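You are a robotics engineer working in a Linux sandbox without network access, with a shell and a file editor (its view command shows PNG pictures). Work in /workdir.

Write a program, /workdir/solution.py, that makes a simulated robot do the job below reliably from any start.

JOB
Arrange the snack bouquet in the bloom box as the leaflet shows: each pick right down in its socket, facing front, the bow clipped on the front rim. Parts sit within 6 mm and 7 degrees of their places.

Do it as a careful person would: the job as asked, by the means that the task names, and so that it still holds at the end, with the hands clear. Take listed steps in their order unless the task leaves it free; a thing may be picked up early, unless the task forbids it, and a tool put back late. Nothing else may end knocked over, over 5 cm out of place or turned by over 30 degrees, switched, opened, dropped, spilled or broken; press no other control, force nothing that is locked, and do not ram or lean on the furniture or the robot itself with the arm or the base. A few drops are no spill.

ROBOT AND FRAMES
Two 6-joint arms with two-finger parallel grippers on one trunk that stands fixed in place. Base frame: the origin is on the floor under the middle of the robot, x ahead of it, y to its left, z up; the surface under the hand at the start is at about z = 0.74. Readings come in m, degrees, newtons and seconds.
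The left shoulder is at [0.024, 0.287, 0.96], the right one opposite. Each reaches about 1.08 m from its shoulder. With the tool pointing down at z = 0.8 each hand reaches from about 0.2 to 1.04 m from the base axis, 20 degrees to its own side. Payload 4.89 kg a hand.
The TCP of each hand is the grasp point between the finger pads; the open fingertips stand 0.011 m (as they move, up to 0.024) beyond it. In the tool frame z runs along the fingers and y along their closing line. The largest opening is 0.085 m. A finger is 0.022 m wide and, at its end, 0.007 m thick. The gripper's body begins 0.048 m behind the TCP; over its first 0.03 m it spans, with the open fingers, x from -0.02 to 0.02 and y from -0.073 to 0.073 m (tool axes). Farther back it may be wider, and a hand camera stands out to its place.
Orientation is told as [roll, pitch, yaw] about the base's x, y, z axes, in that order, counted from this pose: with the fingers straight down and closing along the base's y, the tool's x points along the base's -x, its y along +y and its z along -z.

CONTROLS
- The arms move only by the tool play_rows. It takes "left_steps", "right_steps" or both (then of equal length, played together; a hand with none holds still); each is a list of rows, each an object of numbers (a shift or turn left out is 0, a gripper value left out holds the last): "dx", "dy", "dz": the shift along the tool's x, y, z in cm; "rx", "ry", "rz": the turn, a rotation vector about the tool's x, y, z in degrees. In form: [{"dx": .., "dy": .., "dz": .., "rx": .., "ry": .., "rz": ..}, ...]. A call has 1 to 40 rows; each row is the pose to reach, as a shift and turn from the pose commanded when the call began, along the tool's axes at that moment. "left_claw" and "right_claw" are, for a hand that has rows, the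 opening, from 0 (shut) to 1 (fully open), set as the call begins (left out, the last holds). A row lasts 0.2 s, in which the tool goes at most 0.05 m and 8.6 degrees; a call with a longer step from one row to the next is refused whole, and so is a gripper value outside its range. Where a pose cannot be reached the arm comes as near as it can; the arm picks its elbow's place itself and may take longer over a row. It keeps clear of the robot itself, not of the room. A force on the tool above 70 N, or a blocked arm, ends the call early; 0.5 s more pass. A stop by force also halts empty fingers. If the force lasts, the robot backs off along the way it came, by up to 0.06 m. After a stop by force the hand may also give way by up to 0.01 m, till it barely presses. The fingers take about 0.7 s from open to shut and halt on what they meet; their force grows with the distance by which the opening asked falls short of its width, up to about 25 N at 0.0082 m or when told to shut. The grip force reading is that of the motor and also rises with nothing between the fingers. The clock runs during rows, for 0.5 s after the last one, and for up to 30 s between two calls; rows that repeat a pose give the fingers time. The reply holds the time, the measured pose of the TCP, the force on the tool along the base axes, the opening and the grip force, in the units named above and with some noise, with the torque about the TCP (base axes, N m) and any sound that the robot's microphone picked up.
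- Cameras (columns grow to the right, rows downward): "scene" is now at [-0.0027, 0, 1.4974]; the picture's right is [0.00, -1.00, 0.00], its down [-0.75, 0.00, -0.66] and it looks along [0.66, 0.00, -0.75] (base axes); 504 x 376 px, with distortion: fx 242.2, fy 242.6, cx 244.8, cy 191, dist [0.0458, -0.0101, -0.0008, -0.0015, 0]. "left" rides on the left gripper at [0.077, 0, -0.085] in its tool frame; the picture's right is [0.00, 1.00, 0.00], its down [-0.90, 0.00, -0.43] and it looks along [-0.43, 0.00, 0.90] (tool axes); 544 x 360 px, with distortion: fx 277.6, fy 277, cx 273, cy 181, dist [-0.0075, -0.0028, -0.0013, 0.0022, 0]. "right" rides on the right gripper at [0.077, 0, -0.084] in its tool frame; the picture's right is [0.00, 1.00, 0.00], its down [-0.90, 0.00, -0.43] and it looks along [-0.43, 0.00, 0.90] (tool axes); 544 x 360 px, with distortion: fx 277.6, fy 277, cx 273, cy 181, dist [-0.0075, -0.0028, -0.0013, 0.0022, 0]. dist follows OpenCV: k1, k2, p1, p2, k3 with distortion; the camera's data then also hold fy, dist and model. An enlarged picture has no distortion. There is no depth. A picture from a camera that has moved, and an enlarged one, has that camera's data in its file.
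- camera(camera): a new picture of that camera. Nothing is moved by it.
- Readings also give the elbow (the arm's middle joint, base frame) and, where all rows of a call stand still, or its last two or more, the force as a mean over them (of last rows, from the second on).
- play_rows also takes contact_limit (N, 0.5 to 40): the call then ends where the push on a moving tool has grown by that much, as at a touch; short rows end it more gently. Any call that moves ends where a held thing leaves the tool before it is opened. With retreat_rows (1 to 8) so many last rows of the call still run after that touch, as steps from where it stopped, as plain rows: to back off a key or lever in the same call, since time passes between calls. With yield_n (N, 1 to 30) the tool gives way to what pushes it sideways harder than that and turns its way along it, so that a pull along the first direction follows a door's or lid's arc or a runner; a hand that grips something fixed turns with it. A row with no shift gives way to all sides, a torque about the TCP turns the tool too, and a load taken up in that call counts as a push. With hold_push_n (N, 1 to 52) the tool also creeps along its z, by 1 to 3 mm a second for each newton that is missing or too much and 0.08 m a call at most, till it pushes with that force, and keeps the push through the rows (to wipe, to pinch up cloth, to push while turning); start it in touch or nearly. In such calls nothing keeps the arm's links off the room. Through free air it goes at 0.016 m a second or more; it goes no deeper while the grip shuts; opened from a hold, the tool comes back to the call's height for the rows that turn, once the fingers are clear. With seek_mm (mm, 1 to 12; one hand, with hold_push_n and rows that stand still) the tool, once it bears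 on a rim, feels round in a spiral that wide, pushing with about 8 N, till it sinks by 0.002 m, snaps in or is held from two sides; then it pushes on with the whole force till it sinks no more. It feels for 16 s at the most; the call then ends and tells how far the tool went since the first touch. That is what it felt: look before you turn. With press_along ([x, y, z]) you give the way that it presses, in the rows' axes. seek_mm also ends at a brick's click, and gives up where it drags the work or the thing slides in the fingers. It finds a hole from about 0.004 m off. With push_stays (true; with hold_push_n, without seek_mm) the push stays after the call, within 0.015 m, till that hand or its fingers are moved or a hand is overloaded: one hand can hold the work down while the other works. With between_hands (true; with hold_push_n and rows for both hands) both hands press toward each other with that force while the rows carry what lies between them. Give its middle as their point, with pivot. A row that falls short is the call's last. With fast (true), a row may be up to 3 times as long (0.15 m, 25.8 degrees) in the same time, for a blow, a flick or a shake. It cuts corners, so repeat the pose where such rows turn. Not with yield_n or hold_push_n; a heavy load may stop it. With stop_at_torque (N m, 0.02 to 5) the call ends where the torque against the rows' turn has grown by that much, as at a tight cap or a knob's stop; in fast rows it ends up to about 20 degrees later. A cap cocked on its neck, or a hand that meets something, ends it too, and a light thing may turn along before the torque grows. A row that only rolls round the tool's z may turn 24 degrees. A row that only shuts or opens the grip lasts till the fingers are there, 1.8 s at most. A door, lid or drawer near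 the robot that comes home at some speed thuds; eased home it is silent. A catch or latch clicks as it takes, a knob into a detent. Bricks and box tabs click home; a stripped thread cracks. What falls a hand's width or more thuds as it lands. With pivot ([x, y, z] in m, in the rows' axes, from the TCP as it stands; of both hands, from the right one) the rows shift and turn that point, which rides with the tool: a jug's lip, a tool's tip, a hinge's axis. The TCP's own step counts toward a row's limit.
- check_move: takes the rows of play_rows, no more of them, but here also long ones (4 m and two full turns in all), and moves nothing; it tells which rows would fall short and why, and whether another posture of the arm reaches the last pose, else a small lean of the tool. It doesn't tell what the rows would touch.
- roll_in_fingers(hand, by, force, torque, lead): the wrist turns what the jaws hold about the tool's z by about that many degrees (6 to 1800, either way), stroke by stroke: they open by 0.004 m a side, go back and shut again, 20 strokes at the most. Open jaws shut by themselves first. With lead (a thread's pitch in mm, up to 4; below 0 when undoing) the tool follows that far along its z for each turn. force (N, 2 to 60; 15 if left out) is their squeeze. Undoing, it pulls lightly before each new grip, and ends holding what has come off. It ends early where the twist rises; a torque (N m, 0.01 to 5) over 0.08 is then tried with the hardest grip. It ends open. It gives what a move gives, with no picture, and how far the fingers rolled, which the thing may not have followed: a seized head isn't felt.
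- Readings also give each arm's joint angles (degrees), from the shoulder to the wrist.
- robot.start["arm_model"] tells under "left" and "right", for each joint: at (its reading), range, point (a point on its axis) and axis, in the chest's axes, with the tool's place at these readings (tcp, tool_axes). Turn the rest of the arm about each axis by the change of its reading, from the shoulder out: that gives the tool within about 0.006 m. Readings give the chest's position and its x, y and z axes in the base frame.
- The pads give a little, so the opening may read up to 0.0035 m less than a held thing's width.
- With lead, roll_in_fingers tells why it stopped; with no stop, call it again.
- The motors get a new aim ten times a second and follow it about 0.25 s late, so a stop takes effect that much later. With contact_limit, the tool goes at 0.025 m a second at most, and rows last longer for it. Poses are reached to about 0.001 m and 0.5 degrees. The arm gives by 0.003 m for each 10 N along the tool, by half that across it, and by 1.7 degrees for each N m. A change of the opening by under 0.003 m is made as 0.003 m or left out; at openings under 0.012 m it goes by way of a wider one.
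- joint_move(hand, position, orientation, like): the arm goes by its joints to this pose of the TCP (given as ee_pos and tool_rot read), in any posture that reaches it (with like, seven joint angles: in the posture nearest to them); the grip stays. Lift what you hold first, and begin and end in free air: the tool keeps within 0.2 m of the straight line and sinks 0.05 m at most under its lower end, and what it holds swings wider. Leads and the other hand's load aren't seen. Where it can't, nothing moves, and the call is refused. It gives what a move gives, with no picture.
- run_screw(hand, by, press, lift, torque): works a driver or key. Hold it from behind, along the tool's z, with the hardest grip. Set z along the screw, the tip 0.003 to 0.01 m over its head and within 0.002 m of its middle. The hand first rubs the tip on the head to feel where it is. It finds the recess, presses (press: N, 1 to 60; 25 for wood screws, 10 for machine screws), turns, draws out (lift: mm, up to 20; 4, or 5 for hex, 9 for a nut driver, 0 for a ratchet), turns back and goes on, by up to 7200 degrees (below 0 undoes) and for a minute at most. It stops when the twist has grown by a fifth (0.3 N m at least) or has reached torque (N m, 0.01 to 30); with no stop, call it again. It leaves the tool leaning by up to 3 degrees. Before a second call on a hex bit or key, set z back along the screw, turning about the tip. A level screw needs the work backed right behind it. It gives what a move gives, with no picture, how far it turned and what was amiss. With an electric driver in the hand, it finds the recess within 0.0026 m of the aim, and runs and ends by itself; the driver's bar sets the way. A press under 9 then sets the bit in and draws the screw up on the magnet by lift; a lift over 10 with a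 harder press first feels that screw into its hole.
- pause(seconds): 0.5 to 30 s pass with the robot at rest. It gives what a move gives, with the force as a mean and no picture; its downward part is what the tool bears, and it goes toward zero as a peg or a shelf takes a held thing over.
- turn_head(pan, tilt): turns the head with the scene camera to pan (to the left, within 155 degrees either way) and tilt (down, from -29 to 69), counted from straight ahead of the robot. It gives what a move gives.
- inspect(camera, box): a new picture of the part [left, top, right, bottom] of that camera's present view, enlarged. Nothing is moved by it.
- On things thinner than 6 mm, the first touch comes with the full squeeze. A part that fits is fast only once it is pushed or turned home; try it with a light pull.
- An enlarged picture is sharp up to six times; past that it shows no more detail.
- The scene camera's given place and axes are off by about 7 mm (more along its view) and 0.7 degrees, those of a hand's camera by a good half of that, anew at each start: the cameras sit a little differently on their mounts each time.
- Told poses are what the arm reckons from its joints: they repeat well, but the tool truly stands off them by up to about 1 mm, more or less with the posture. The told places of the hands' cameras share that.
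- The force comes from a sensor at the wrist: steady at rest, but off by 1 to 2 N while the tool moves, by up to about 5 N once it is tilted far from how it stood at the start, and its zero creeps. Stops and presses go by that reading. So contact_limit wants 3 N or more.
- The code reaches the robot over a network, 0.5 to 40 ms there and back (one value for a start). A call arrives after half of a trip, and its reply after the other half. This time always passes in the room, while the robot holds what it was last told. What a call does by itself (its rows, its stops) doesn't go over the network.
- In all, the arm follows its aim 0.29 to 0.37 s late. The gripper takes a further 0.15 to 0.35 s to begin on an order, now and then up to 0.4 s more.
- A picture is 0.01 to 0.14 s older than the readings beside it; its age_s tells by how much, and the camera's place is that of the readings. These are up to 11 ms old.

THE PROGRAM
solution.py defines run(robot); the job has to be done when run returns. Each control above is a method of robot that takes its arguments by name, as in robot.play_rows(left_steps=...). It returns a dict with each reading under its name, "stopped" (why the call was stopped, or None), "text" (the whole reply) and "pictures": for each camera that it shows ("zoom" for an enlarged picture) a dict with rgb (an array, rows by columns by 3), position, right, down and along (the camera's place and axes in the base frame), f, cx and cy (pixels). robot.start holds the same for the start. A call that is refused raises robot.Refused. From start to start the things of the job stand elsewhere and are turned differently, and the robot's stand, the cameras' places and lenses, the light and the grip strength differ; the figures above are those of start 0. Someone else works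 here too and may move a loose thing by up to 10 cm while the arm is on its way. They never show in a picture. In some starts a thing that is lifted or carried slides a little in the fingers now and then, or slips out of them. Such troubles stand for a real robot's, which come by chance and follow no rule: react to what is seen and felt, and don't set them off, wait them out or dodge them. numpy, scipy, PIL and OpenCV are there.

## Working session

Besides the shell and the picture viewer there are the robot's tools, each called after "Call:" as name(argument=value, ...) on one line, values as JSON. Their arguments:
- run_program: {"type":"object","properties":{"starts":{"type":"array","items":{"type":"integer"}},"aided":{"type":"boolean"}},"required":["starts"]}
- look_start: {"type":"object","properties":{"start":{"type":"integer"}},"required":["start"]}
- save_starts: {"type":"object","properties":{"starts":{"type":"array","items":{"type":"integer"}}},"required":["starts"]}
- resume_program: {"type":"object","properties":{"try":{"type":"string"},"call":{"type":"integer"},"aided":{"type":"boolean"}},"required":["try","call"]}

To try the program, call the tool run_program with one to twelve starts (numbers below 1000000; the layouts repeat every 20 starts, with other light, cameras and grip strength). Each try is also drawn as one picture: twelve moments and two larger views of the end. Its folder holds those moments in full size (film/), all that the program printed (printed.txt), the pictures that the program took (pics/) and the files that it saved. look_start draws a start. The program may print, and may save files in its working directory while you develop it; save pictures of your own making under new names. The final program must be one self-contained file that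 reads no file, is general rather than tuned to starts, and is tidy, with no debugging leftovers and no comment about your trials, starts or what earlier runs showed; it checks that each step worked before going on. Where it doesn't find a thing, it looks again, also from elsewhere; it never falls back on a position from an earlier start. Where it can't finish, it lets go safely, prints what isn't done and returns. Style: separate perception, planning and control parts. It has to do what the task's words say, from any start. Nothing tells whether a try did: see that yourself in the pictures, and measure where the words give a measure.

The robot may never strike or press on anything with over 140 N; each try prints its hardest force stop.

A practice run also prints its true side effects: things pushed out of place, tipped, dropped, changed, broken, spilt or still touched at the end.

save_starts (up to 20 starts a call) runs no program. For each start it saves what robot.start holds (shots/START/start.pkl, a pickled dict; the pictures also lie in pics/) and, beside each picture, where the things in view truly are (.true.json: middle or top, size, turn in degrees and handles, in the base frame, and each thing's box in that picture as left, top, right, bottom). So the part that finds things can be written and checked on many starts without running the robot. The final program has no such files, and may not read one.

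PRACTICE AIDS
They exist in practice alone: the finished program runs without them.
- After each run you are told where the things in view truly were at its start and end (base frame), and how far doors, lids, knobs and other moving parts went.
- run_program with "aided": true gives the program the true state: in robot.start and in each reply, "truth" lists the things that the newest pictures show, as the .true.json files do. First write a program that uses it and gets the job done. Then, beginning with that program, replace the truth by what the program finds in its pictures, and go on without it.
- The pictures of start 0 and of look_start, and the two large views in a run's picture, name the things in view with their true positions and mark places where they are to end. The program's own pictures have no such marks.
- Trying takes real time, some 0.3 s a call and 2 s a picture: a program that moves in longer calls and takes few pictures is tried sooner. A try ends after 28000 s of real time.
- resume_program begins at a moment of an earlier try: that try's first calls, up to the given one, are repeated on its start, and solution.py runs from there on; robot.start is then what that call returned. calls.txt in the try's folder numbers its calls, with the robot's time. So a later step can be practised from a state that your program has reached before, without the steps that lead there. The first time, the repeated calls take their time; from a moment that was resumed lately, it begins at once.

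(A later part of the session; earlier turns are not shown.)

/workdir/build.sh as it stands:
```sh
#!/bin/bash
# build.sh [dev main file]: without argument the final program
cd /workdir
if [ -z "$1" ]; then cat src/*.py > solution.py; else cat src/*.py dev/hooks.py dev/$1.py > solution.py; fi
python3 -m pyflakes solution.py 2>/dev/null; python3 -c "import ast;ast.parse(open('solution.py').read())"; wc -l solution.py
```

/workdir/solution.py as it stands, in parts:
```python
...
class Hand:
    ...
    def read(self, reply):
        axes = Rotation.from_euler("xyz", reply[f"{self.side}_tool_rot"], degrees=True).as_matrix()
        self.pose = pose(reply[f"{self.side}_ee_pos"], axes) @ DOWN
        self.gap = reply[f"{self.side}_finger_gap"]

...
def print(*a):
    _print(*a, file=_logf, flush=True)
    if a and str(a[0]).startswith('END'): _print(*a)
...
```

```bash
cd /workdir && sed -n 1,400p src/50_control.py
```

```text
# ======================================================================================
# Control
# ======================================================================================

ROW_KEYS = "dx", "dy", "dz", "rx", "ry", "rz"
TOUCH, FIRM = 4.0, 35.0  # newtons
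EMPTY = 0.3 * MM  # shut fingers with nothing between them read less
TRIES = 8
NUDGES = np.array([(0, 0), (0, 0), (0, 1.5), (0, -1.5), (1.5, 0), (-1.5, 0)]) * MM


class Moved(Trouble):
    """The box or a rack is not where it was."""

    def __init__(self, stand):
        super().__init__(f"the {stand.model.name} is not where it was")
        self.stand = stand


class Eye(Camera):
    """A camera of the robot."""

    def __init__(self, robot, name):
        super().__init__()
        self.robot, self.name = robot, name
        picture = robot.start["pictures"][name]
        self.f, self.centre = picture["f"], np.array([picture["cx"], picture["cy"]])
        self.size = np.array(picture["rgb"].shape[1::-1])
        self.balanced(picture["rgb"])

    def view(self, directions, known, slack=0.4 * MM):
        """An enlarged picture that takes in the directions, which are given in the camera's frame."""
        pixels = np.clip(self.f * directions[:, :2] / np.maximum(directions[:, 2:], 0.01) + self.centre, 0, self.size)
        size = self.size * np.clip((np.ptp(pixels, axis=0) / self.size).max(), 0.2, 1)
        corner = np.clip((pixels.min(0) + pixels.max(0) - size) / 2, 0, self.size - size)
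        reply = self.robot.inspect(camera=self.name, box=[int(round(v)) for v in (*corner, *corner + size)])
        return View(reply["pictures"]["zoom"], self, known, slack)


class Hand:
    """One arm with its gripper and camera."""

    def __init__(self, robot, side):
        self.robot, self.side, self.arm, self.eye = robot, side, Arm(side), Eye(robot, side)
        self.home, self.trail = shift(0.4, 0.62 * self.arm.sign, 1.12) @ DOWN, []
        self.read(robot.start)

    def read(self, reply):
        axes = Rotation.from_euler("xyz", reply[f"{self.side}_tool_rot"], degrees=True).as_matrix()
        self.pose = pose(reply[f"{self.side}_ee_pos"], axes) @ DOWN
        self.gap = reply[f"{self.side}_finger_gap"]

    def solids(self, tool=None, gap=None):
        tool = self.pose if tool is None else tool
        links = self.arm.links.at(self.arm.frames(np.nan_to_num(self.arm.joints(tool)))[:4])
        return links + gripper(self.gap if gap is None else gap).at(tool)

    def view(self, points, margin, known, slack=0.4 * MM):
        local = apply(inv(self.pose @ CAMERA @ self.eye.mount), points)
        return self.eye.view((local[:, None] + CORNERS * (margin, margin, 0)).reshape(-1, 3), known, slack)

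    def play(self, tools, **options):
        """Go through the tool poses, a row for each; True if a touch has ended the move."""
        steps = untwist(inv(self.pose) @ tools) * np.repeat((100, 180 / np.pi), 3)
        rows = [dict(zip(ROW_KEYS, step)) for step in steps.tolist()]
        try:
            reply = self.robot.play_rows(**{f"{self.side}_steps": rows + rows[-1:]}, **options)
        except self.robot.Refused as refusal:
            raise Trouble(str(refusal)) from refusal
        self.read(reply)
        why = reply["stopped"]
        if why and "as much as was asked" not in why:
            raise Trouble(why)
        return bool(why)

    def fingers(self, gap):
        self.play(np.repeat(self.pose[None], 3, 0), **{f"{self.side}_claw": min(gap / FULL_GAP, 1.0)})

    def is_empty(self):
        self.fingers(0)
        return self.gap < EMPTY

    def swing(self, q, pace):
        """Go straight in the joints, easing off and on."""
        start = self.arm.joints(self.pose)
        self.trail.append(start)
        tools = self.arm.tool(np.linspace(start, q, 41))
        length, angle = apart(tools[:-1], tools[1:])
        rows = 40 * max(length.max() / 0.042, angle.max() / 7.6) / pace
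        calls = int(rows // 35) + 1
        speeds = np.convolve(np.ones(int(rows / calls) + 1), np.ones(3))
        for call in range(calls):
            self.play(self.arm.tool(start + np.outer(call + speeds.cumsum() / speeds.sum(), q - start) / calls))

    def line(self, tool):
        self.play(between(self.pose, tool))

    def feel(self, tool, step, force=TOUCH):
        """Go straight and slowly; True if a touch has ended the move."""
        return self.play(between(self.pose, tool, step), contact_limit=force)

    def force(self):
        reply = self.robot.pause(seconds=1.5)
        self.read(reply)
        return np.array(reply[f"{self.side}_contact_force"])

    def bear_down(self, force):
        """Press straight down from where the tool touches."""
        self.play(np.repeat(self.pose[None], 20, 0), hold_push_n=force, press_along=(-self.pose[2, :3]).tolist())

    def is_caught(self, free):
        """Whether what is held resists a light pull; free is the force on it in free air."""
        slack = 0
        while slack < 4:
            push = (self.force() - free) @ UP
            if push < -1.5:
                return True
            slack += 1 if push < 1 else 0.3
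            self.line(pose(UP * (1 + max(push, 0) / 4) * MM) @ self.pose)
        return False

    def settle(self, tool):
        """Take out what is left of the error at a pose."""
        for _ in range(2):
            distance, angle = apart(self.pose, tool)
            if distance > 0.3 * MM or angle > 0.12:
                self.line(tool)


class Job:
    def __init__(self, robot):
        self.robot, self.head = robot, Eye(robot, "scene")
        self.hands = [Hand(robot, "left"), Hand(robot, "right")]
        self.world = World(self.hands)
        self.surfaces = []

    # ---- moving ----

    def move(self, hand, tool, first=True):
        """Take the hand to a pose, round all that is known; the other hand makes way if it has to."""
        world, other = self.world, self.world.other(hand)
        route = plan_route(world, hand, tool, [(0.15, 120), (0.1, 300)])
        if route is None and first and not world.load(other):
            with contextlib.suppress(Trouble):
                self.move(other, other.home, first=False)
        if route is None:
            route = plan_route(world, hand, tool, [(0.1, 300), (0.05, 400), (0.0, 400)])
        if route is None:
            raise NoWay(f"no free way for the {hand.side} hand")
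        for q in route[1:]:
            hand.swing(q, 0.8 if world.load(hand) else 1.0)
        if apart(hand.pose, tool)[0] > 0.005:
            raise Trouble(f"the {hand.side} hand did not get where it was sent")

    def rest(self, hand):
        if apart(hand.pose, hand.home)[0] > 0.01:
            self.move(hand, hand.home)

    def open_to(self, hand, gap):
        """Set the opening of an empty hand, where its fingers have room for that."""
        if abs(gap - hand.gap) > 0.002:
            mover = self.world.mover(hand, gap, load=jaws(max(gap, hand.gap)))
            if mover.room(hand.arm.joints(hand.pose[None]), 0.01)[0] < 0.004:
                self.rest(hand)
            hand.fingers(gap)

    def arms(self):
        return join(hand.solids() for hand in self.hands).grown(0.0015)

    def nearest_hand(self, place):
        free = [hand for hand in self.hands if not self.world.load(hand)]
        return min(free, key=lambda hand: np.linalg.norm(hand.arm.base[:2, 3] - place[:2]))

    # ---- looking ----

    def look_round(self, hand, points, margin, known, count, tilts, distances, screen=Solids()):
        """Pictures of the points from several sides, past the screen and what is known to stand round them."""
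        world = self.world
        if not world.load(world.other(hand)):
            self.rest(world.other(hand))
        self.open_to(hand, FULL_GAP)
        views = []
        for tool in viewpoints(world.as_it_is(hand), points, known + screen + world.clutter, count, tilts, distances):
            self.move(hand, tool)
            views.append(hand.view(points, margin, known + self.arms()))
        if len(views) < 2:
            raise Trouble("no place to look from")
        return views

    def overview(self, pan, tilt):
        self.robot.turn_head(pan=pan, tilt=tilt)
        return self.head.view(CORNERS[1::2] * (0.6, 0.4, 1), self.arms())

    def find_stands(self):
        """Where the box and the racks stand, roughly."""
        world, places = self.world, on_table(np.arange(0.3, 1.1, 0.008), np.arange(-0.7, 0.7, 0.008))
        stands = [Thing(BOX, np.eye(4))] + [Thing(model, np.eye(4)) for model, _ in RACKS]
        parts = [Thing(kind, seat, rack) for rack, (_, seats) in zip(stands[1:], RACKS) for kind, seat in seats]
        wanted = list(stands)
        for pan, tilt in ((0, 50), (22, 50), (-22, 50), (0, 40), (0, 62)):
            view = self.overview(pan, tilt)
            for stand in list(wanted):
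                stand.local, score = find_stand([view], stand.model, [p for p in parts if p.carrier is stand], places)
                if score > 0.1:
                    wanted.remove(stand)
            if not wanted:
                world.box, world.racks, world.parts = stands[0], stands[1:], parts
                return
        raise Trouble(f"the {wanted[0].model.name} is not to be seen")

    def find_room(self):
        self.world.bare = bare_places(self.overview(0, 60), self.world.things(*self.hands))

    def scan(self, rack):
        """Three pictures a little apart, for what else stands round the rack and the box."""
        hand, behind = self.nearest_hand(rack.pose[:3, 3]), rack.pose[:3, 1]
        target = (rack.pose + self.world.box.pose)[:3, 3] / 2 + 0.1 * behind + 0.12 * UP
        heading = np.degrees(np.arctan2(behind[1], behind[0]))
        tools = sights(target, heading + np.array([0, -20, 20]), (45, 35), (0.5, 0.56))
        tools = tools[:, None] @ CAMERA @ placed(np.array([(0, 0, 0), (0.04, 0, 0), (0, -0.04, 0)])) @ inv(CAMERA)
        cost = self.world.carrier(hand).strain(tools, 0.02, 0.04) + 0.1 * np.arange(len(tools))
        views = []
        for tool in tools[cost.argmin()]:
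            self.move(hand, tool)
            views.append(hand.eye.view(CORNERS[1::2], self.arms()))
        self.surfaces.append((views[0], surface_points(views)))
        self.rest(hand)

    def map_clutter(self, tolerance):
        points = np.concatenate([apply(view.pose, local) for view, local in self.surfaces])
        points = points[points[:, 2] > TABLE + 0.035]
        beside = self.world.things(*self.hands).distance(points * (1, 1, 0) + UP * TABLE) > tolerance
        self.world.clutter = columns_under(points[beside])

    def calibrate(self, hand):
        """How the hand's camera sits on its mount, and where the box stands, from all round the box."""
        box = self.world.box
        for _ in range(2):
            views = self.look_round(hand, apply(box.pose, ring(95, 56, 60)), 0.03,
                                    self.world.things(box, *self.hands), 6, (10, 25, 40), (0.24, 0.3, 0.36))
            guess, _ = find_stand(views, BOX, [], around(box.pose[:3, 3], 0.12, 0.008))
            found = fit(views, BOX.solids, guess, spread_of(0.01, 3) * LEVEL, 0.008, spread_of(0.005, 0.4))
            box.local = found.pose
            if found.share > 0.55:
                hand.eye.mount = hand.eye.mount @ found.mount
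                return
        raise Trouble("the box does not look as it should")

    def examine(self, rack):
        """Where a rack stands, from close by."""
        points = apply(rack.pose, ring(83, 110, 30))
        views = self.look_round(self.nearest_hand(rack.pose[:3, 3]), points, 0.1, Solids(), 3, (25, 40), (0.36, 0.42))
        self.locate(rack, views, 0.04)

    def search_for(self, stand, views, radius):
        heading = np.degrees(np.arctan2(stand.pose[1, 0], stand.pose[0, 0]))
        return find_stand(views, stand.model, self.world.load(stand), around(stand.pose[:3, 3], radius, 0.008),
                          heading + np.arange(-48, 49, 4))

    def locate(self, stand, views, radius):
        """Set the pose of the box or a rack from pictures; with a radius, it is first searched for that far.

        False if the pictures take in too little of it.
        """
        guess = self.search_for(stand, views, radius)[0] if radius else stand.pose
        solids = stand.model.solids + self.world.cargo(stand).grown(0.002).blank()
        found = fit(views, solids, guess, spread_of(0.003, 1) * LEVEL, 0.004 if radius else 0.002)
        if found.visible < 40 and not radius:
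            return False
        if found.share < 0.4:
            raise Moved(stand)
        stand.local = found.pose
        return True

    def lose(self, part):
        self.world.missing.append((part.model, apply(part.pose, (0, 0, 0))))
        self.world.parts.remove(part)

    def regain(self, kind, place):
        """Enter a missing part at the place where it has been found."""
        world, part = self.world, Thing(kind, place)
        del world.missing[np.argmin([np.linalg.norm(tip - place[:3, 3]) if model is kind else np.inf
                                     for model, tip in world.missing])]
        world.parts.append(part)
        tops = world.clutter.poses[:, :3, 3] + world.clutter.halves * UP
        world.clutter = world.clutter[part.solids().distance(tops) > 0.02]
        return part

    def spot(self, views, kind, place, radius, *without):
        """The pose of a part that the pictures show lying near the place, or None."""
        world = self.world
        alike = join(part.solids() for part in world.parts if part not in without) + world.things().only("socket", "holder")
        views = [view.masked(alike.grown(0.002)) for view in views]
        found, score = find_bow(views, place, radius) if kind is BOW else find_loose(views, kind, place, radius)
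        return found if score > 0.15 else None

    def survey(self):
        for hand in self.hands:
            self.rest(hand)
        self.find_stands()
        self.find_room()
        self.surfaces = []
        for rack in self.world.racks:
            self.scan(rack)
        self.map_clutter(0.04)
        for hand in self.hands:
            self.calibrate(hand)
        for rack in self.world.racks:
            self.examine(rack)
        self.map_clutter(0.02)

    def find_again(self, stand):
        """Find the box or a rack after it has been moved."""
        for hand in self.hands:
            self.park(hand)
        place = stand.pose[:3, 3]
        view = self.overview(float(np.degrees(np.arctan2(place[1], place[0]))), 50)
        found, score = self.search_for(stand, [view], 0.15)
        if score > 0.03:
            stand.local = found
        hand = self.nearest_hand(place)
        self.locate(stand, self.look_round(hand, stand.solids().corners(), 0.06, Solids(), 3, (15, 30), (0.42, 0.5)), 0.1)

    def watch(self, hand, stand):
        """Set the pose of the box or a rack from where the hand is; False if too little of it is in sight."""
        known = self.world.things(stand, *self.hands) + self.arms() + self.world.cargo(hand).at(hand.pose).grown(0.003)
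        return self.locate(stand, [hand.view(stand.solids().corners(), 0.01, known)], 0)

    def hover(self, hand, tool, stand):
        """Go high over a tool pose, and see from there that the box or the rack is in its place."""
        self.rest(self.world.other(hand))
        self.move(hand, above(self.world, hand, tool, stand))
        if not self.watch(hand, stand):
            self.find_again(stand)
            self.rest(self.world.other(hand))

    def hunt(self, kind):
        """Look for a missing part, where it was last and then all over the table; True if it is found."""
        world = self.world
        last = [np.array([*tip[:2], TABLE]) for model, tip in world.missing if model is kind]
        if not last:
            return False
        others = sorted(on_table((0.36, 0.56, 0.76), (-0.4, -0.2, 0, 0.2, 0.4)), key=lambda p: np.linalg.norm(p - last[-1]))
        for place in last[::-1] + [world.box.pose[:3, 3] + 0.04 * UP] + others:
            with contextlib.suppress(Trouble):
                views = self.look_round(self.nearest_hand(place), place + ring(70, 70, 5), 0.1, Solids(), 3,
                                        (25, 12, 45), (0.34, 0.42), world.things(*self.hands))
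                found = self.spot(views, kind, place, 0.17)
                found = None if found is None else self.study(kind, found)
                if found is not None:
                    self.regain(kind, found)
                    return True
        print(f"the {kind.name} is nowhere to be seen")
        return False

    def recover(self, kind, tip):
        """Find a part that has got away; a pick may have fallen into a socket, and stand there."""
        world = self.world
        near = [Thing(kind, seat, stand) for stand, seat in world.open_sockets()
                if kind is not BOW and np.linalg.norm((stand.pose @ seat)[:2, 3] - tip[:2]) < 0.05]
        if near:
            points, screen = np.vstack([signs_of(part) for part in near]), world.things(*self.hands)
            views = self.look_round(self.nearest_hand(tip), points, 0.025, Solids(), 3, (35, 50), (0.3, 0.36), screen)
            found = find_standing(views, kind, np.array([part.pose for part in near]), screen)
            if found is not None:
                self.regain(kind, found).pass_to(min(near, key=lambda part: apart(part.pose, found)[0]).carrier)
                return
        self.hunt(kind)

    def study(self, kind, guess, *without):
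        """The pose of a loose part from close by, once two looks agree on it; None if it is not there."""
        screen = self.world.things(*without, *self.hands)
        for _ in range(3):
            points = apply(guess, np.vstack([kind.foot, kind.head]))
            views = self.look_round(self.nearest_hand(points.mean(0)), points, 0.03, Solids(), 3,
                                    (38, 50, 26, 14), (0.24, 0.3, 0.36), screen)
            before, guess = guess, self.spot(views, kind, points.mean(0), 0.08, *without)
            if guess is None:
                break
            if kind is not BOW:
                solids = kind.solids + screen.grown(-0.001).at(inv(guess)).blank()
                found = fit(views, solids, guess, spread_of(0.003, (4, 4, 3)), 0.003, step=MM)
                guess = found.pose if found.share > 0.4 else guess
            distance, angle = apart(before, guess)
            if distance < 0.02 and angle < 60:
                return guess
        return None

    def gauge(self, hand, part):
        """Measure how the part sits in the fingers, with the cameras of both hands."""
        helper, kind = self.world.other(hand), part.model
        points, views = apply(part.pose, np.vstack([kind.foot, kind.head])), []
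        for tool in gauge_views(self.world, hand, kind, hand.pose, part.pose)[1]:
            self.move(helper, tool)
            views.append(helper.view(points, 0.02, self.arms(), MM))
        if len(views) < 2:
            raise NoWay(f"no room to look at the {kind.name} in the hand")
        found = find_held(views + [hand.view(points, 0.02, self.arms())], part, hand.pose, hand.gap)
```

```bash
cd /workdir && sed -n 401,800p src/50_control.py
```

```text
        if found is None:
            raise NoWay(f"the {kind.name} is not to be seen in the hand")
        part.local = inv(hand.pose) @ found

    def audit(self, step):
        """Look from several sides at what a step has put in the box, and go after what does not stand there."""
        world, box = self.world, self.world.box
        parts = [part for part in world.load(box) if part.home and part.model in dict(step)]
        points = np.vstack([apply(box.pose, ring(95, 56, 69))] + [signs_of(part) for part in parts])
        views = self.look_round(self.nearest_hand(box.pose[:3, 3]), points, 0.03, world.things(box, *self.hands), 4,
                                (35, 50), (0.34, 0.42), world.things(*parts, *self.hands))
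        self.locate(box, views, 0)
        self.go_after([part for part in parts if presence(views, part, world.things(part, *self.hands)) < 0.6])

    def go_after(self, parts, moved=None):
        """Find parts that have got away, and the box or the rack that has been moved."""
        for part in parts:
            self.lose(part)
        tips = [part.pose[:3, 3] for part in parts]
        if moved:
            self.find_again(moved)
        for part, tip in zip(parts, tips):
            self.recover(part.model, tip)

    # ---- handling ----

    def grasp(self, hand, part, grip, width, pinched=False):
        """From a little way off, close the fingers on a part; at its very end they may touch what it lies on."""
        goal = part.pose @ grip
        part.misses += 1
        if hand.feel(goal, 2 * MM):
            if apart(hand.pose, goal)[0] > 0.008:
                raise Trouble(f"the fingers met something on their way to the {part.model.name}")
            hand.line(hand.pose @ shift(z=fingertip(hand.gap) - fingertip(width)))
        hand.fingers(0)
        if not max(width - 0.008, EMPTY) < hand.gap < width + 0.006:
            raise Trouble(f"the fingers did not close on the {part.model.name}")
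        part.pass_to(hand)
        part.misses, part.pinched = 0, pinched

    def take(self, hand, part, grip):
        """Take a part by its head, and draw it out of where it stands or leans."""
        stand, kind, axis = part.carrier, part.model, way_out(part.model, part.pose)
        self.rest(self.world.other(hand))
        if stand:
            self.open_to(hand, FULL_GAP)
            self.hover(hand, backed_off(part.pose @ grip, axis, LIFT), stand)
        self.open_to(hand, kind.opening)
        self.move(hand, backed_off(part.pose @ grip, axis, LIFT))
        try:
            self.grasp(hand, part, grip, kind.thickness)
        except Trouble:
            gone = hand.gap < EMPTY
            self.withdraw(hand, kind.opening, axis)
            if stand:
                self.hover(hand, hand.pose, stand)
                if gone:
                    self.lose(part)
            raise
        hand.feel(pose(axis * LIFT) @ hand.pose, 4 * MM, 12)

    def pick_up(self, part, seat):
        """Lift a loose part: by its head if the fingers get round that well, or else with a pinch, for which it may
        first have to be drawn into the open."""
        world, kind = self.world, part.model
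        for _ in range(3):
            found = self.study(kind, part.pose, part)
            if found is None:
                self.lose(part)
                raise Trouble(f"the {kind.name} is not where it lay")
            part.local = found
            cost, hand, grip = plan_fetch(world, part, seat)
            rescue = None if cost + 3 * part.misses < 8 else plan_rescue(world, part, seat)
            if rescue:
                return self.pinch(part, *rescue)
            drag = None if min(cost, abs(cost - DETOUR)) + 3 * part.misses < 14 else plan_drag(world, part)
            if drag:
                self.drag(part, *drag)
            elif np.isfinite(cost):
                return self.take(hand, part, grip)
            else:
                break
        raise NoWay(f"no way to pick up the {kind.name} where it lies")

    def drag(self, part, hand, tool, step):
        self.rest(self.world.other(hand))
        self.open_to(hand, 0)
        self.move(hand, pose(UP * 0.03) @ tool)
        part.misses += 1
        if hand.feel(pose(UP * -0.015) @ tool, MM):
            hand.line(pose(UP * -MM) @ hand.pose)
            hand.feel(pose(step) @ hand.pose, 3 * MM, 10)
        hand.feel(pose(UP * 0.03) @ hand.pose, 4 * MM, 20)

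    def pinch(self, part, hand, grip, width, opening):
        world, tool = self.world, part.pose @ grip
        self.rest(world.other(hand))
        self.open_to(hand, opening)
        self.move(hand, tool @ shift(z=-LIFT))
        view = hand.view(signs_of(part), 0.04, self.arms())
        if presence([view], part, world.things(part, *self.hands)) < 0.25 and not part.misses:
            part.misses += 1
            raise Trouble(f"the {part.model.name} is not where it lay")
        try:
            self.grasp(hand, part, grip, width, pinched=True)
        except Trouble:
            self.withdraw(hand, opening, -tool[:3, 2])
            raise
        hand.feel(hand.pose @ shift(z=-LIFT), 3 * MM, 12)

    def hand_over(self, giver, part, seat):
        """Give a pinched part to the other hand, which takes it by its head."""
        world, kind, taker = self.world, part.model, self.world.other(giver)
        grips, costs = box_grips(world, taker, part, seat)
        _, place = plan_meeting(world, giver, kind, inv(part.local), grips, costs)
        if place is None or part.misses > 1:
            raise NoWay(f"no way to pass the {kind.name} from hand to hand")
        self.move(giver, place @ inv(part.local))
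        if kind is not BOW:
            self.gauge(giver, part)
        cost, grip = plan_taking(world, giver, kind, giver.pose, part.pose, grips, costs)
        if np.isinf(cost):
            raise NoWay(f"the {kind.name} has slid too far in the fingers")
        self.open_to(taker, kind.opening)
        self.move(taker, backed_off(part.pose @ grip, part.pose[:3, 2], LIFT))
        try:
            self.grasp(taker, part, grip, kind.thickness)
        except Trouble:
            self.withdraw(taker, kind.opening, part.pose[:3, 2])
            raise
        self.withdraw(giver, giver.gap + 0.02, -giver.pose[:3, 2])
        self.rest(giver)

    def push_in(self, hand, part, tool):
        """Push a pick from just over its socket right down; False if it stops short, or finds nothing that drags on it."""
        axis, halfway = part.pose[:3, 2], part.model.way_in[2][2, 3]

        def left():
            return (hand.pose - tool(0))[:3, 3] @ axis

        free = hand.force() @ axis
        if hand.feel(tool(halfway), MM, 10) and left() > halfway + 0.005:
            return False
        if hand.force() @ axis - free < 1.5:
            hand.feel(tool(halfway / 2), MM, 10)
            down = hand.force() @ axis
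            hand.line(tool(left() + 0.005))
            if down - hand.force() @ axis < 1.5:
                return False
        for force, within in ((9, 0.0015), (16, 0.008), (28, 0.008)):
            hand.feel(tool(-0.009), MM, force)
            if left() < within:
                return True
        return False

    def clip_on(self, hand, part, tool):
        """Push the bow down on the rim as far as the grip holds; False if its clip does not take the rim."""
        free = hand.force()
        hand.feel(tool(part.model.way_in[2][2, 3]), MM, FIRM)
        if not hand.is_caught(free):
            return False
        hand.feel(tool(-0.007), MM, FIRM)
        return True

    def press_home(self, bow, seat):
        """Press the bow right down on the rim with the shut fingertips, no harder than it takes."""
        box = self.world.box
        hand, press = plan_press(self.world, bow, seat)

        def tool(height):
            return pose(UP * height) @ box.pose @ press

        self.open_to(hand, 0)
        self.hover(hand, tool(PRESS) @ shift(z=-LIFT), box)
        self.move(hand, tool(PRESS) @ shift(z=-LIFT))
        hand.feel(tool(PRESS), 3 * MM)
        for force in (15, 28, 40, 50):
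            touched = hand.feel(tool(-0.022), MM, force if force <= 40 else TOUCH)
            if force > 40:
                hand.bear_down(force)
            left = (hand.pose - tool(0))[2, 3]
            if left < 0.0025:
                break
        hand.feel(pose(UP * 0.008) @ hand.pose, 2 * MM, 40)
        hand.feel(tool(PRESS) @ shift(z=-LIFT), 3 * MM, 20)
        if not touched or left < -0.006:
            self.go_after([bow])
        if not -0.006 <= left < 0.004:
            raise Trouble("the bow did not go home")
        bow.local, bow.home = seat, True

    def set_in(self, hand, part, seat):
        """Take the held part to its seat and let it go there."""
        world, kind, box = self.world, part.model, self.world.box
        clear, over, _ = (shift(*NUDGES[part.misses % len(NUDGES)]) @ T for T in kind.way_in)

        def tool(offset):
            return box.pose @ seat @ offset @ inv(part.local)

        def lowered(height):
            return tool(shift(*over[:2, 3], height))

        self.move(hand, plan_station(world, hand, part, tool(clear)))
        self.gauge(hand, part)
        if np.isinf(world.mover(hand, hand.gap).strain(np.array([[tool(over), lowered(0)]]), -0.0035)):
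            raise NoWay(f"no room to put the {kind.name} in as it is held")
        self.hover(hand, tool(clear), box)
        self.move(hand, tool(clear))
        self.watch(hand, box)
        blocked = hand.feel(tool(over), 2 * MM) and apart(hand.pose, tool(over))[0] > 0.003
        if not blocked:
            hand.settle(tool(over))
        if blocked or not (self.clip_on if kind is BOW else self.push_in)(hand, part, lowered):
            part.misses += 1
            if not blocked:
                hand.feel(tool(over), 2 * MM, 30)
            hand.feel(tool(clear), 2 * MM, 10)
            raise Trouble(f"the {kind.name} did not go into its seat")
        part.carrier, part.home = box, kind is not BOW
        part.local = seat if part.home else seat @ shift(z=0.012)
        self.withdraw(hand, kind.opening, part.pose[:3, 2])

    def withdraw(self, hand, opening, up):
        """Open the fingers and draw them back."""
        hand.fingers(opening)
        hand.feel(backed_off(hand.pose, up, LIFT), 4 * MM, 6)

    def park(self, hand):
        """Take a hand out of the way; one that holds a part stays over the table."""
        if self.world.load(hand):
            place = self.world.bare[0] + (0, 0.1 * hand.arm.sign, hand.pose[2, 3] - TABLE)
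            self.move(hand, above(self.world, hand, pose(place, hand.pose[:3, :3]), self.world.racks[1]))
        else:
            self.rest(hand)

    def lay_down(self, hand, part):
        """Lower a held part onto bare table and let it go."""
        tool = plan_laying(self.world, hand, part)
        self.move(hand, pose(UP * LIFT) @ tool)
        hand.feel(tool, 2 * MM)
        self.lose(part)
        self.withdraw(hand, hand.gap + 0.016, UP)

    # ---- the job ----

    def held(self):
        return [part for hand in self.hands for part in self.world.load(hand)]

    def attempt(self, action, *arguments):
        """The trouble that an action meets, or None. After one, it is made sure of what is held and where things stand."""
        try:
            action(*arguments)
        except Trouble as trouble:
            print(f"Trouble: {trouble}.")
            with contextlib.suppress(Trouble):
                self.go_after([part for part in self.held() if part.carrier.is_empty()], getattr(trouble, "stand", None))
            return trouble
        return None

    def persist(self, action, *arguments):
        """Whether an action goes through within a few attempts."""
        return any(self.attempt(action, *arguments) is None for _ in range(3))

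    def fetch(self, kind, seat, choice):
        """Get a part of the kind into a hand: first one that stands astray in the box, then from a rack, then a loose one."""
        world = self.world
        plans = [(*plan_fetch(world, part, seat), part) for part in world.waiting(kind) if part.carrier]
        plans = sorted((plan for plan in plans if np.isfinite(plan[0])), key=lambda p: (p[3].carrier is not world.box, p[0]))
        plans = plans[:1] + [(0, None, None, part) for part in world.waiting(kind) if not part.carrier]
        if not plans:
            raise NoWay(f"no grip takes the {kind.name} to its place")
        _, hand, grip, part = plans[choice % len(plans)]
        if hand:
            self.take(hand, part, grip)
        else:
            self.pick_up(part, seat)

    def fill(self, kind, seat, choice):
        """Fill one seat, going on from where things stand."""
        for part in self.held():
            if part.model is not kind:
                self.lay_down(part.carrier, part)
        if not (self.held() or kind is BOW and self.world.waiting(BOW)[0].carrier is self.world.box):
            self.fetch(kind, seat, choice)
        for part in self.held():
            if part.pinched:
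                self.hand_over(part.carrier, part, seat)
            self.set_in(part.carrier, part, seat)
        if kind is BOW:
            self.press_home(*self.world.waiting(BOW), seat)

    def empty_seats(self, step):
        return [(kind, seat) for kind, seat in step if not any(part.home and part.local is seat for part in self.world.parts)]

    def let_go(self):
        for _ in range(3):
            for part in self.held():
                self.attempt(self.lay_down, part.carrier, part)

    def work_on(self, step, searching):
        """Fill a step's empty seats; picks that are not at hand are searched for, or else left for later."""
        for kind, seat in self.empty_seats(step):
            stuck = 0
            for choice in range(TRIES):
                if not self.empty_seats([(kind, seat)]) or not (self.world.waiting(kind) or searching and self.hunt(kind)):
                    break
                stuck = stuck + 1 if isinstance(self.attempt(self.fill, kind, seat, choice), NoWay) else 0
                if stuck > 1 and not self.held():
                    break
                if stuck > 1:
                    self.let_go()
                    stuck = 0
            self.let_go()

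    def complete(self, step):
        self.work_on(step, searching=False)
        for _ in range(2):
            self.work_on(step, searching=True)
            self.persist(self.audit, step)
            if not self.empty_seats(step):
                break

    def arrange(self):
        """Do the steps in their order; then try once more what could not be done in its turn."""
        if self.persist(self.survey):
            for step in LEAFLET + LEAFLET:
                if self.empty_seats(step):
                    self.complete(step)

    def finish(self):
        """Leave the hands empty and clear, and tell what is not done."""
        self.let_go()
        for hand in self.hands:
            self.attempt(self.rest, hand)
        for number, step in enumerate(LEAFLET, 1):
            for kind, _ in self.empty_seats(step):
                print(f"Not done: in step {number}, one {kind.name} is not in its place.")


def run(robot):
    job = Job(robot)
    try:
        job.arrange()
    finally:
        job.finish()
```

```bash
cd /workdir && cat dev/hooks.py; for f in t_feas t_carry t_bowres t_study; do echo "## $f"; cat dev/$f.py; done; ls runs | tail -12; du -sh runs; df -h /workdir | tail -1; python3 -m pyflakes --version
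```

```text
# ---------------- development hooks (not part of the final program) ----------------
import pickle, time, traceback, zlib
np.set_printoptions(precision=2, suppress=True, linewidth=170)
LOG = {'n': 0, 'truth': None, 'depth': 0, 't': 0, 'views': [], 'moves': []}
def _yaw(T): return np.degrees(np.arctan2(T[1, 0], T[0, 0]))
_logf = open('log.txt', 'w'); _print = print
def print(*a):
    _print(*a, file=_logf, flush=True)
    if a and str(a[0]).startswith('END'): _print(*a)
def _p(*a): print('%5.0f c%d' % (LOG['t'], LOG.get('calls', 0)), ' ' * LOG['depth'], *a)
class Spy:
    def __init__(s, r): s.r = r; s.start = r.start; LOG['truth'] = r.start.get('truth'); s.calls = 0
    def __getattr__(s, name):
        f = getattr(s.r, name)
        if name == 'Refused': return f
        def g(**k):
            o = f(**k); s.calls += 1; LOG['calls'] = s.calls; LOG['t'] = o.get('time', LOG['t']); LOG['last'] = o
            if o.get('truth'): LOG['truth'] = o['truth']
            if o.get('stopped') and 'as much as was' not in o['stopped']: _p('STOP', o['stopped'][:250])
            for key in o:
                if 'sound' in key or 'heard' in key: _p('SOUND', o[key])
            return o
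        return g
_view_init = View.__init__
def _vi(s, picture, camera, known, slack=0.4 * MM):
    _view_init(s, picture, camera, known, slack); LOG['n'] += 1; s.id = LOG['n']
    d = {k: v for k, v in picture.items() if k != 'rgb'}; d['png'] = cv2.imencode('.png', picture['rgb'])[1].tobytes()
    pickle.dump(dict(pic=d, cam=camera.name, mount=camera.mount, casts=list(camera.casts), known=(known.poses.astype('f4'), known.halves.astype('f4'), known.colours), slack=slack, truth=LOG['truth'], t=LOG['t'],
                     hands={h.side: (h.pose, h.gap) for h in JOB.hands}, world=_world()), open('v%03d.pk' % s.id, 'wb'))
View.__init__ = _vi
def _name(c): return None if c is None else c.side if isinstance(c, Hand) else c.model.name
def _world():
    W = JOB.world
    return dict(things=[(t.model.name, t.local, _name(t.carrier), t.home, t.pinched) for t in [W.box] + W.racks + W.parts if t], bare=W.bare, missing=[(k.name, p) for k, p in W.missing])
def _short(x):
    if isinstance(x, (Thing,)): return x.model.name
    if isinstance(x, Model): return x.name
    if isinstance(x, Hand): return x.side
    if isinstance(x, list) and x and isinstance(x[0], View): return 'v%d-%d' % (x[0].id, x[-1].id)
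    if isinstance(x, Fit): return 'Fit(%s %.1f sh %.2f n %d%s)' % (x.pose[:3, 3] * 1000, _yaw(x.pose), x.share, x.visible, ' mount %s' % (untwist(x.mount) * 1000) if abs(untwist(x.mount)).max() > 0 else '')
    if isinstance(x, np.ndarray) and x.shape == (4, 4): return '<%s %.0f>' % ((x[:3, 3] * 1000).round(0), _yaw(x))
    if isinstance(x, (float, np.floating)): return '%.3f' % x
    if isinstance(x, bool): return str(x)
    if isinstance(x, tuple): return '(' + ' '.join(filter(None, map(_short, x))) + ')'
    return ''
def _wrap(f, nest):
    def g(*a, **k):
        head = f.__name__ + ' ' + ' '.join(filter(None, (_short(x) for x in a if not isinstance(x, (np.ndarray, float, tuple)))))
        if nest: _p(head); LOG['depth'] += 1
        t = time.process_time()
        try: r = f(*a, **k)
        except Exception as e:
            _p('EXC in', f.__name__, type(e).__name__, str(e)[:150])
            if not isinstance(e, Trouble) and not hasattr(e, 'seen'): e.seen = 1; traceback.print_exc(file=_logf)
            raise
        finally: LOG['depth'] -= nest
        if not nest: _p(head, '->', _short(r), '[%.0fs]' % (time.process_time() - t) if time.process_time() - t > 3 else '')
        return r
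    g.__name__ = f.__name__
    return g
for _n in 'fit find_stand find_bow find_loose find_standing find_held plan_rescue plan_drag plan_press presence'.split(): globals()[_n] = _wrap(globals()[_n], 0)
for _n in [n for n, f in vars(Job).items() if callable(f) and n not in ('__init__', 'move', 'rest', 'open_to', 'arms', 'nearest_hand', 'look_round', 'overview', 'locate', 'map_clutter', 'watch', 'grasp', 'search_for', 'spot', 'count', 'held', 'empty_seats', 'fetch', 'arrange', 'survey', 'attempt', 'hover', 'let_go', 'work_on', 'withdraw', 'push_in', 'clip_on', 'persist', 'complete', 'go_after', 'regain')]: setattr(Job, _n, _wrap(getattr(Job, _n), 1))
_job_init = Job.__init__
def _ji(s, robot):
    global JOB
    JOB = s; _job_init(s, robot)
Job.__init__ = _ji
_route = Mover.route
def _r(s, a, b, slope, *more):
    t = time.process_time(); r = _route(s, a, b, slope, *more); t = time.process_time() - t
    if r is None or t > 2 or len(r) > 4: _p('route', None if r is None else len(r), slope, '%.1fs' % t, s.room(np.nan_to_num(s.arm.joints(np.array([a, b]))), .03) * 1000)
    return r
Mover.route = _r
def _dump():
    c = JOB.world.clutter; pickle.dump(dict(world=_world(), clutter=(c.poses, c.halves), mounts={h.side: h.eye.mount for h in JOB.hands}), open('end.pk', 'wb'))
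_feel = Hand.feel
def _f(s, tool, step, force=TOUCH):
    r = _feel(s, tool, step, force)
    if r: _p('touch, left', untwist(inv(s.pose) @ tool)[:3] * 1000, 'F', LOG['last'][s.side + '_contact_force'], 'gap', s.gap)
    return r
Hand.feel = _f
_fingers = Hand.fingers
def _fi(s, gap):
    _fingers(s, gap)
    if gap == 0: _p('closed', s.side, s.gap * 1000, LOG['last'][s.side + '_finger_force'], LOG['last'][s.side + '_contact_force'])
Hand.fingers = _fi
_gauge = Job.gauge
def _g(s, hand, part):
    before = part.local; _gauge(s, hand, part); d = untwist(inv(before) @ part.local)
    _p('gauge moved', d[:3] * 1000, np.degrees(d[3:]), 'gap', hand.gap * 1000)
Job.gauge = _g
_force = Hand.force
def _fo(s):
    r = _force(s); _p('force', r); return r
Hand.force = _fo
_survey = Job.survey
def _s(s): _survey(s); _dump()
Job.survey = _s
_run = run
## t_feas
"""feasibility of all fetches in leaflet order on recorded layouts"""
exec(open('/workdir/dev/lib.py').read())
def fresh(r):
    e=pickle.load(open(r+'/end.pk','rb'));d=pickle.load(open(sorted(glob.glob(r+'/v*.pk'))[25],'rb'));W=world_of(d['world'],None,e['clutter'])
    W.parts=[Thing(k,p,R) for R,(_,pl) in zip(W.racks,RACKS) for k,p in pl];return W
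def layouts():
    o={}
    for r in sorted(glob.glob('/workdir/runs/0*')):
        if glob.glob(r+'/end.pk') and len(glob.glob(r+'/v*.pk'))>26 and int(r[14:17]) not in (12,13,14,17,18,21,22,23): o[int(r.split('start')[1])%20]=r
    return dict(sorted(o.items()))
if __name__=='__main__':
  for s,r in layouts().items():
    try: W=fresh(r)
    except Exception as e: print(s,r,e);continue
    out=[];t=time.time()
    for step in LEAFLET:
        for kind,seat in (ordered(W,step) if 'ordered' in globals() else step):
            c,h,g,p=min(((*plan_fetch(W,p,seat),p) for p in W.waiting(kind)),key=lambda x:x[0]);out.append('%s%3.1f'%(h.side[0],c) if np.isfinite(c) else 'XXXX')
            p.carrier,p.local,p.home=W.box,seat,True
    print('%2d'%s,' '.join(out),round(time.time()-t,1))
## t_carry
"""whole carries on recorded layouts: station, gauge cost, stray of the routes"""
exec(open('/workdir/dev/t_feas.py').read().split("if __name__")[0])
old='old' in sys.argv
for s,r in list(layouts().items())[int(sys.argv[1])::int(sys.argv[2])]:
    W=fresh(r);nb=bare_places(lv(r,1),W.things(*W.hands))
    if not old: W.bare=nb
    hull=cv2.convexHull(np.float32([p[:2] for p in [*nb]+[t.pose[:3,3] for t in [W.box]+W.parts]]))
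    out=[];t=time.time();G=[];S=[];Z=[];LL=[];Hs=[]
    def go(h,T):
        global st,zz,ll
        R=plan_route(W,h,T,[(0.15,120),(0.1,300),(0.05,400),(0,400)])
        if R is None: out.append('NOROUTE %s %s load=%d %s'%(kind.name,h.side,len(W.load(h)),blockers(W,h,T,h.gap,*W.load(h),load=W.cargo(h),lim=.01)));h.pose=T;return
        Q=np.concatenate([np.linspace(a,b,12) for a,b in zip(R,R[1:])]);X=h.arm.tool(Q);h.pose=T
        if W.load(h):
            P=apply(X@p.local,[p.model.head.mean(0)])[:,0];st=max(st,max(-cv2.pointPolygonTest(hull,tuple(x[:2]),True) for x in P));zz=max(zz,(X@p.local)[:,2,3].max()-TABLE);ll+=np.linalg.norm(np.diff(P,axis=0),axis=1).sum()
    for step in LEAFLET:
        for kind,seat in step:
            for h in W.hands: h.pose=h.home;h.gap=.085
            c,h,g,p=min(((*plan_fetch(W,p,seat),p) for p in W.waiting(kind)),key=lambda x:x[0])
            h.pose=p.pose@g;p.pass_to(h);h.gap=kind.thickness;h.pose=pose(UP*LIFT)@h.pose;goal=W.box.pose@seat@kind.way_in[0]@inv(p.local);st=zz=ll=0
            go(h,plan_station(W,h,p,goal));c,tools=gauge_views(W,h,kind,h.pose,p.pose);G.append(c);Hs.append(p.pose[2,3]-TABLE)
            for T in tools: go(W.other(h),T)
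            go(W.other(h),W.other(h).home);go(h,above(W,h,goal,W.box));go(h,goal);S.append(st);Z.append(zz);LL.append(ll)
            p.carrier,p.local,p.home=W.box,seat,True
    print('%2d'%s,out,round(time.time()-t),'len %.2f'%np.mean(LL),'\n  gauge',np.round(G,1),'\n  h',(np.array(Hs)*100).round().astype(int),'stray',(np.array(S)*100).astype(int),'z',(np.array(Z)*100).astype(int),flush=True)
## t_bowres
exec(open('/workdir/dev/lib.py').read())
for s in (11,2,3,34,5,7,8,9):
    r=f'/workdir/runs/024_start{s}';n=len(glob.glob(r+'/v*.pk'));W=endw(r);W.bare=bare_places(lv(r,1),W.things(*W.hands))
    V=[lv(r,k) for k in (n-4,n-2,n)];c=[t for v in V for t in v.raw['truth'] if 'bow' in t['name']][0];C=np.array(c['centre'])
    T,sc=find_bow(V,C,.08);p=Thing(BOW,T);W.parts=[Thing(k,x,W.box) for st in LEAFLET[:-1] for k,x in st]+[p];seat=LEAFLET[-1][0][1]
    t=time.time();c,h,g=plan_fetch(W,p,seat);o='%d %s up=%d fetch %.1f'%(s,C,T[2,1]<0,c)
    try: h,g,w,op=plan_rescue(W,p,seat);o+=' rescue %s tip %s z %s'%(h.side,apply(g,(0,0,fingertip(w)))*1000,g[:3,2]);o+=' meet %.1f'%plan_meeting(W,h,BOW,g,*box_grips(W,W.other(h),p,seat))[0]
    except NoWay: o+=' NOWAY %s %s'%([len(plan_pinch(W,h,p)) for h in W.hands],[np.isfinite(box_grips(W,h,p,seat)[1]).sum() for h in W.hands])
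    fp=find_bow([v.masked(p.solids().grown(.01)) for v in V],C,.17)[1]
    print(o,'%.0fs'%(time.time()-t),'false %.2f'%fp,flush=True)
## t_study
exec(open('/workdir/dev/lib.py').read())
def studies(pat):
    for r in sorted(glob.glob('/workdir/runs/'+pat)):
        L=open(r+'/log.txt').read().split('\n')
        for i,l in enumerate(L):
            m=re.search(r'find_loose v(\d+)-(\d+) (.*) ->',l)
            if m and ' fit v' in L[i+1]:
                nxt=[x for x in L[i+2:i+14] if 'closed' in x or 'Trouble:' in x][:1]
                yield r,int(m[1]),int(m[2]),KINDS[m[3]],(re.sub(r'.*closed \w+ ([\d.]{3,4}).*',r'\1',nxt[0])[-14:] if nxt else '')
def true_of(V,kind,T):
    C=kind.solids.corners();mid=apply(T,(C.min(0)+C.max(0))/2)
    ts=[t for v in V for t in v.raw['truth'] or [] if t['name'].startswith(kind.name)]
    t=min(ts,key=lambda t:np.linalg.norm(mid-t['centre']));return t,(mid-t['centre'])*1000
if __name__=='__main__':
  seen=[]
  for r,a,b,kind,res in list(studies(sys.argv[3]))[int(sys.argv[1])::int(sys.argv[2])]:
    if seen.count((r,kind))>1: continue
    seen.append((r,kind))
    V=[lv(r,k) for k in range(a,b+1)];d=V[-1].raw;W=world_of(d['world'],d['hands']);c=V[0].pose[:3,3]
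    p=min([p for p in W.parts if p.model is kind and not p.carrier],key=lambda p:np.linalg.norm(V[0].project(p.pose[:3,3])-V[0].centre))
    class J: world=W
    mid=apply(p.pose,np.vstack([kind.foot,kind.head])).mean(0);g=Job.spot(J,V,kind,mid,.08,p)
    if g is None: print(r,a,'none');continue
    F=fit(V,kind.solids+W.things(p,*W.hands).grown(-.001).at(inv(g)).blank(),g,spread_of(0.003,(4,4,3)),.003,step=MM)
    t,e=true_of(V,kind,F.pose)
    print(r[-2:],a,d['cam'][0],kind.name[:7],'z%.0f'%(t['centre'][2]*1000),'tilt',t.get('tilt'),'| s',true_of(V,kind,g)[1].round(),'%.0f'%np.degrees(np.arccos(g[2,2])),'| f',e.round(),'%.0f'%np.degrees(np.arccos(F.pose[2,2])),'sh %.2f'%F.share,'up%.1f'%-F.pose[2,1],'vt',[int(np.degrees(np.arccos(unit(v.pose[:3,3]-mid)[2]))) for v in V],res,flush=True)
024_start8
024_start9
025_start10
025_start12
025_start13
025_start17
025_start18
025_start19
025_start2
025_start4
025_start6
025_start7
2.6G	runs
/dev/vda        252G  4.1G   78G   5% /
python3.13: No module named pyflakes
```

```bash
cd /workdir && cat > dev/names.py <<'E'
"""undefined globals, unknown self./module attributes, unused definitions"""
import ast,builtins,symtable,sys,re
f=sys.argv[1] if len(sys.argv)>1 else '/workdir/solution.py';s=open(f).read();top=symtable.symtable(s,f,'exec')
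G={x.get_name() for x in top.get_symbols() if x.is_assigned() or x.is_imported()}|set(dir(builtins))
def walk(t):
    for x in t.get_symbols():
        if x.is_global() and x.is_referenced() and x.get_name() not in G: print('undefined',x.get_name(),'in',t.get_name())
        if t.get_type()=='function' and x.is_local() and not x.is_referenced() and not x.is_parameter() and x.get_name()!='_' and not any(x.get_name() in [y.get_name() for y in c.get_symbols()] for c in t.get_children()): print('unused local',x.get_name(),'in',t.get_name())
    for c in t.get_children(): walk(c)
walk(top)
T=ast.parse(s)
for n in ast.walk(T):
    if isinstance(n,(ast.FunctionDef,ast.ClassDef)) and len(re.findall(r'\b%s\b'%n.name,s))<2 and not n.name.startswith('__') and n.name!='run': print('unused',n.name)
for x in top.get_symbols():
    if len(re.findall(r'\b%s\b'%x.get_name(),s))<2 and x.get_name()!='run': print('unused',x.get_name())
known={n.name for n in ast.walk(T) if isinstance(n,ast.FunctionDef)}|{n.attr for n in ast.walk(T) if isinstance(n,ast.Attribute) and isinstance(n.ctx,ast.Store)}|{n.id for n in ast.walk(T) if isinstance(n,ast.Name) and isinstance(n.ctx,ast.Store)}
for n in ast.walk(T):
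    if isinstance(n,ast.Attribute) and isinstance(n.value,ast.Name) and n.value.id in('self','hand','world','part','kind','found','mover','giver','taker','helper','stand','box') and n.attr not in known and n.attr not in('max','min','sum'): print('attr?',n.value.id,n.attr,n.lineno)
E
sed -i 's#python3 -m pyflakes solution.py 2>/dev/null;#python3 dev/names.py;#' build.sh; sed -i 's/> 2800/> 3800/' dev/main_stress.py dev/inject.py; ./build.sh; ./build.sh main_stress
(timeout 500 python3 dev/t_feas.py > /tmp/feas.txt 2>&1 &) ; timeout 550 python3 dev/t_bowres.py 2>&1 | tail -12; cat /tmp/feas.txt
```

```text
unused local more in genexpr
unused local brightness in colour
unused local front in sides
unused local along in edge_points
unused local one in edge_points
unused local other in edge_points
unused local n in match_edges
unused local plain_to_see in find_stand
unused local points in find_bow
unused local turns in find_bow
unused local detail in surface_points
unused local cost in surface_points
unused local hull in stray
unused local series in plan_press
unused local picks in plan_press
unused local alike in spot
unused Exception
attr? part astype 454
2022 solution.py
unused local more in genexpr
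unused local brightness in colour
unused local front in sides
unused local along in edge_points
unused local one in edge_points
unused local other in edge_points
unused local n in match_edges
unused local plain_to_see in find_stand
unused local points in find_bow
unused local turns in find_bow
unused local detail in surface_points
unused local cost in surface_points
unused local hull in stray
unused local series in plan_press
unused local picks in plan_press
unused local alike in spot
undefined JOB in _vi
undefined JOB in _world
undefined JOB in _dump
undefined JOB in _sw
undefined JOB in run
unused vars
unused setattr
unused callable
attr? part astype 454
2155 solution.py
11 [ 0.39 -0.17  0.75] up=0 fetch inf rescue left tip [ 0.27 -1.98 -8.  ] z [ 0.14 -0.99 -0.  ] meet 4.4 4s false 0.00
2 [ 0.52 -0.16  0.75] up=0 fetch inf rescue left tip [ 0.26 -1.98 -8.  ] z [ 0.13 -0.96 -0.26] meet 4.0 4s false 0.00
3 [ 0.66 -0.19  0.75] up=0 fetch inf rescue right tip [ 0.26 -1.98 -8.  ] z [ 0.13 -0.96 -0.26] meet 4.0 3s false 0.00
34 [ 0.63 -0.15  0.75] up=0 fetch inf rescue right tip [ 0.14 -2.   -8.  ] z [ 0.07 -1.    0.  ] meet 6.0 4s false 0.00
Traceback (most recent call last):
  File "/workdir/dev/t_bowres.py", line 7, in <module>
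    try: h,g,w,op=plan_rescue(W,p,seat);o+=' rescue %s tip %s z %s'%(h.side,apply(g,(0,0,fingertip(w)))*1000,g[:3,2]);o+=' meet %.1f'%plan_meeting(W,h,BOW,g,*box_grips(W,W.other(h),p,seat))[0]
         ^^^^^^^^
TypeError: cannot unpack non-iterable NoneType object
 0 r1.7 r1.6 r3.2 r6.4 r2.0 r1.9 r2.6 l2.2 l2.4 l1.1 l1.3 l1.1 l1.2 l1.3 r2.9 0.6
 1 r1.0 r1.1 r2.5 r3.2 r1.2 r1.0 r1.3 l2.4 l2.4 l1.3 l1.5 l1.4 l1.3 l1.7 r2.5 0.6
 2 r1.1 r1.2 r2.6 r3.4 r1.4 r1.2 r1.5 l2.2 l2.3 l1.3 r1.6 l1.2 l1.2 l1.6 l8.2 0.8
 3 r2.0 r1.2 r2.7 r3.4 r1.5 r1.3 r1.5 l2.3 l2.4 l1.2 l1.3 l1.3 l1.3 l2.0 r2.6 0.5
 4 r1.7 r1.4 r2.8 r3.5 r2.5 r1.4 r1.7 l2.4 l2.4 l1.2 l1.9 l1.3 l1.3 l2.5 r2.7 0.5
 5 r1.1 r1.2 r2.6 r3.3 r1.4 r1.2 r1.4 l2.2 l2.3 l1.1 l1.2 l1.2 l1.2 l1.3 r3.4 0.7
 6 r1.3 r1.3 r2.8 r3.5 r1.6 r1.4 r1.6 l2.2 l2.5 l1.1 r1.9 l1.1 l1.1 l2.1 r2.7 0.6
 7 r1.2 r1.1 r2.5 r3.3 r1.3 r1.1 r1.4 l2.4 l2.4 l1.4 l1.3 l1.4 l1.3 l1.5 r2.5 0.8
 8 r1.5 r1.2 r2.7 r3.3 r1.5 r1.3 r1.5 l2.4 l2.5 l1.4 l1.4 l1.3 l1.3 l1.4 r2.5 0.6
 9 r2.6 r1.1 r2.6 r3.3 r1.4 r1.2 r1.4 l2.6 l2.7 l2.5 l1.5 r2.5 l1.9 l1.8 r2.5 0.6
10 r1.0 r1.1 r2.5 r3.2 r1.3 r1.1 r1.4 l2.3 l2.3 l1.2 l1.3 l1.3 l1.2 l1.4 r2.4 0.7
11 r1.1 r1.1 r2.7 r3.2 r1.4 r1.2 r1.4 l2.5 l2.5 l1.3 r1.7 l1.4 l1.4 l2.3 r2.4 0.5
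12 r1.1 r1.2 r2.6 r3.6 r1.4 r1.2 r1.4 l2.4 l2.5 l1.7 l1.4 l1.6 l1.3 l1.5 r2.6 0.6
13 r1.3 r1.3 r2.8 r3.5 r1.6 r1.4 r1.6 r2.7 l2.4 r1.6 l1.7 r1.7 l1.2 l1.4 l4.2 0.5
14 r1.3 r1.3 r2.8 r3.5 r1.6 r1.4 r1.7 l2.4 l2.5 l1.3 l1.8 l1.4 l1.3 l1.5 r2.7 0.5
15 r1.0 r1.1 r2.5 r3.2 r1.3 r1.1 r1.3 l2.1 l2.1 l0.9 l1.0 l1.0 l1.0 l1.1 r2.5 0.6
16 r0.9 r1.0 r2.5 r3.1 r1.3 r1.1 r1.3 l2.3 l2.4 l1.2 l1.5 l1.3 l1.3 l1.4 r2.3 0.5
17 r1.3 r1.4 r2.9 r3.9 r1.6 r1.5 r2.3 l2.4 l2.5 l1.3 l2.4 l1.3 l1.3 l1.9 r2.8 0.6
18 r1.5 r1.1 r2.6 r3.3 r1.4 r1.2 r1.4 l2.4 l2.5 l3.1 r1.6 l1.3 l1.3 l1.9 r2.5 0.6
19 r1.0 r1.1 r2.6 r5.1 r1.3 r1.1 r1.4 l2.3 l2.3 l1.1 l1.2 l1.2 l1.2 l1.4 l2.7 0.7
```

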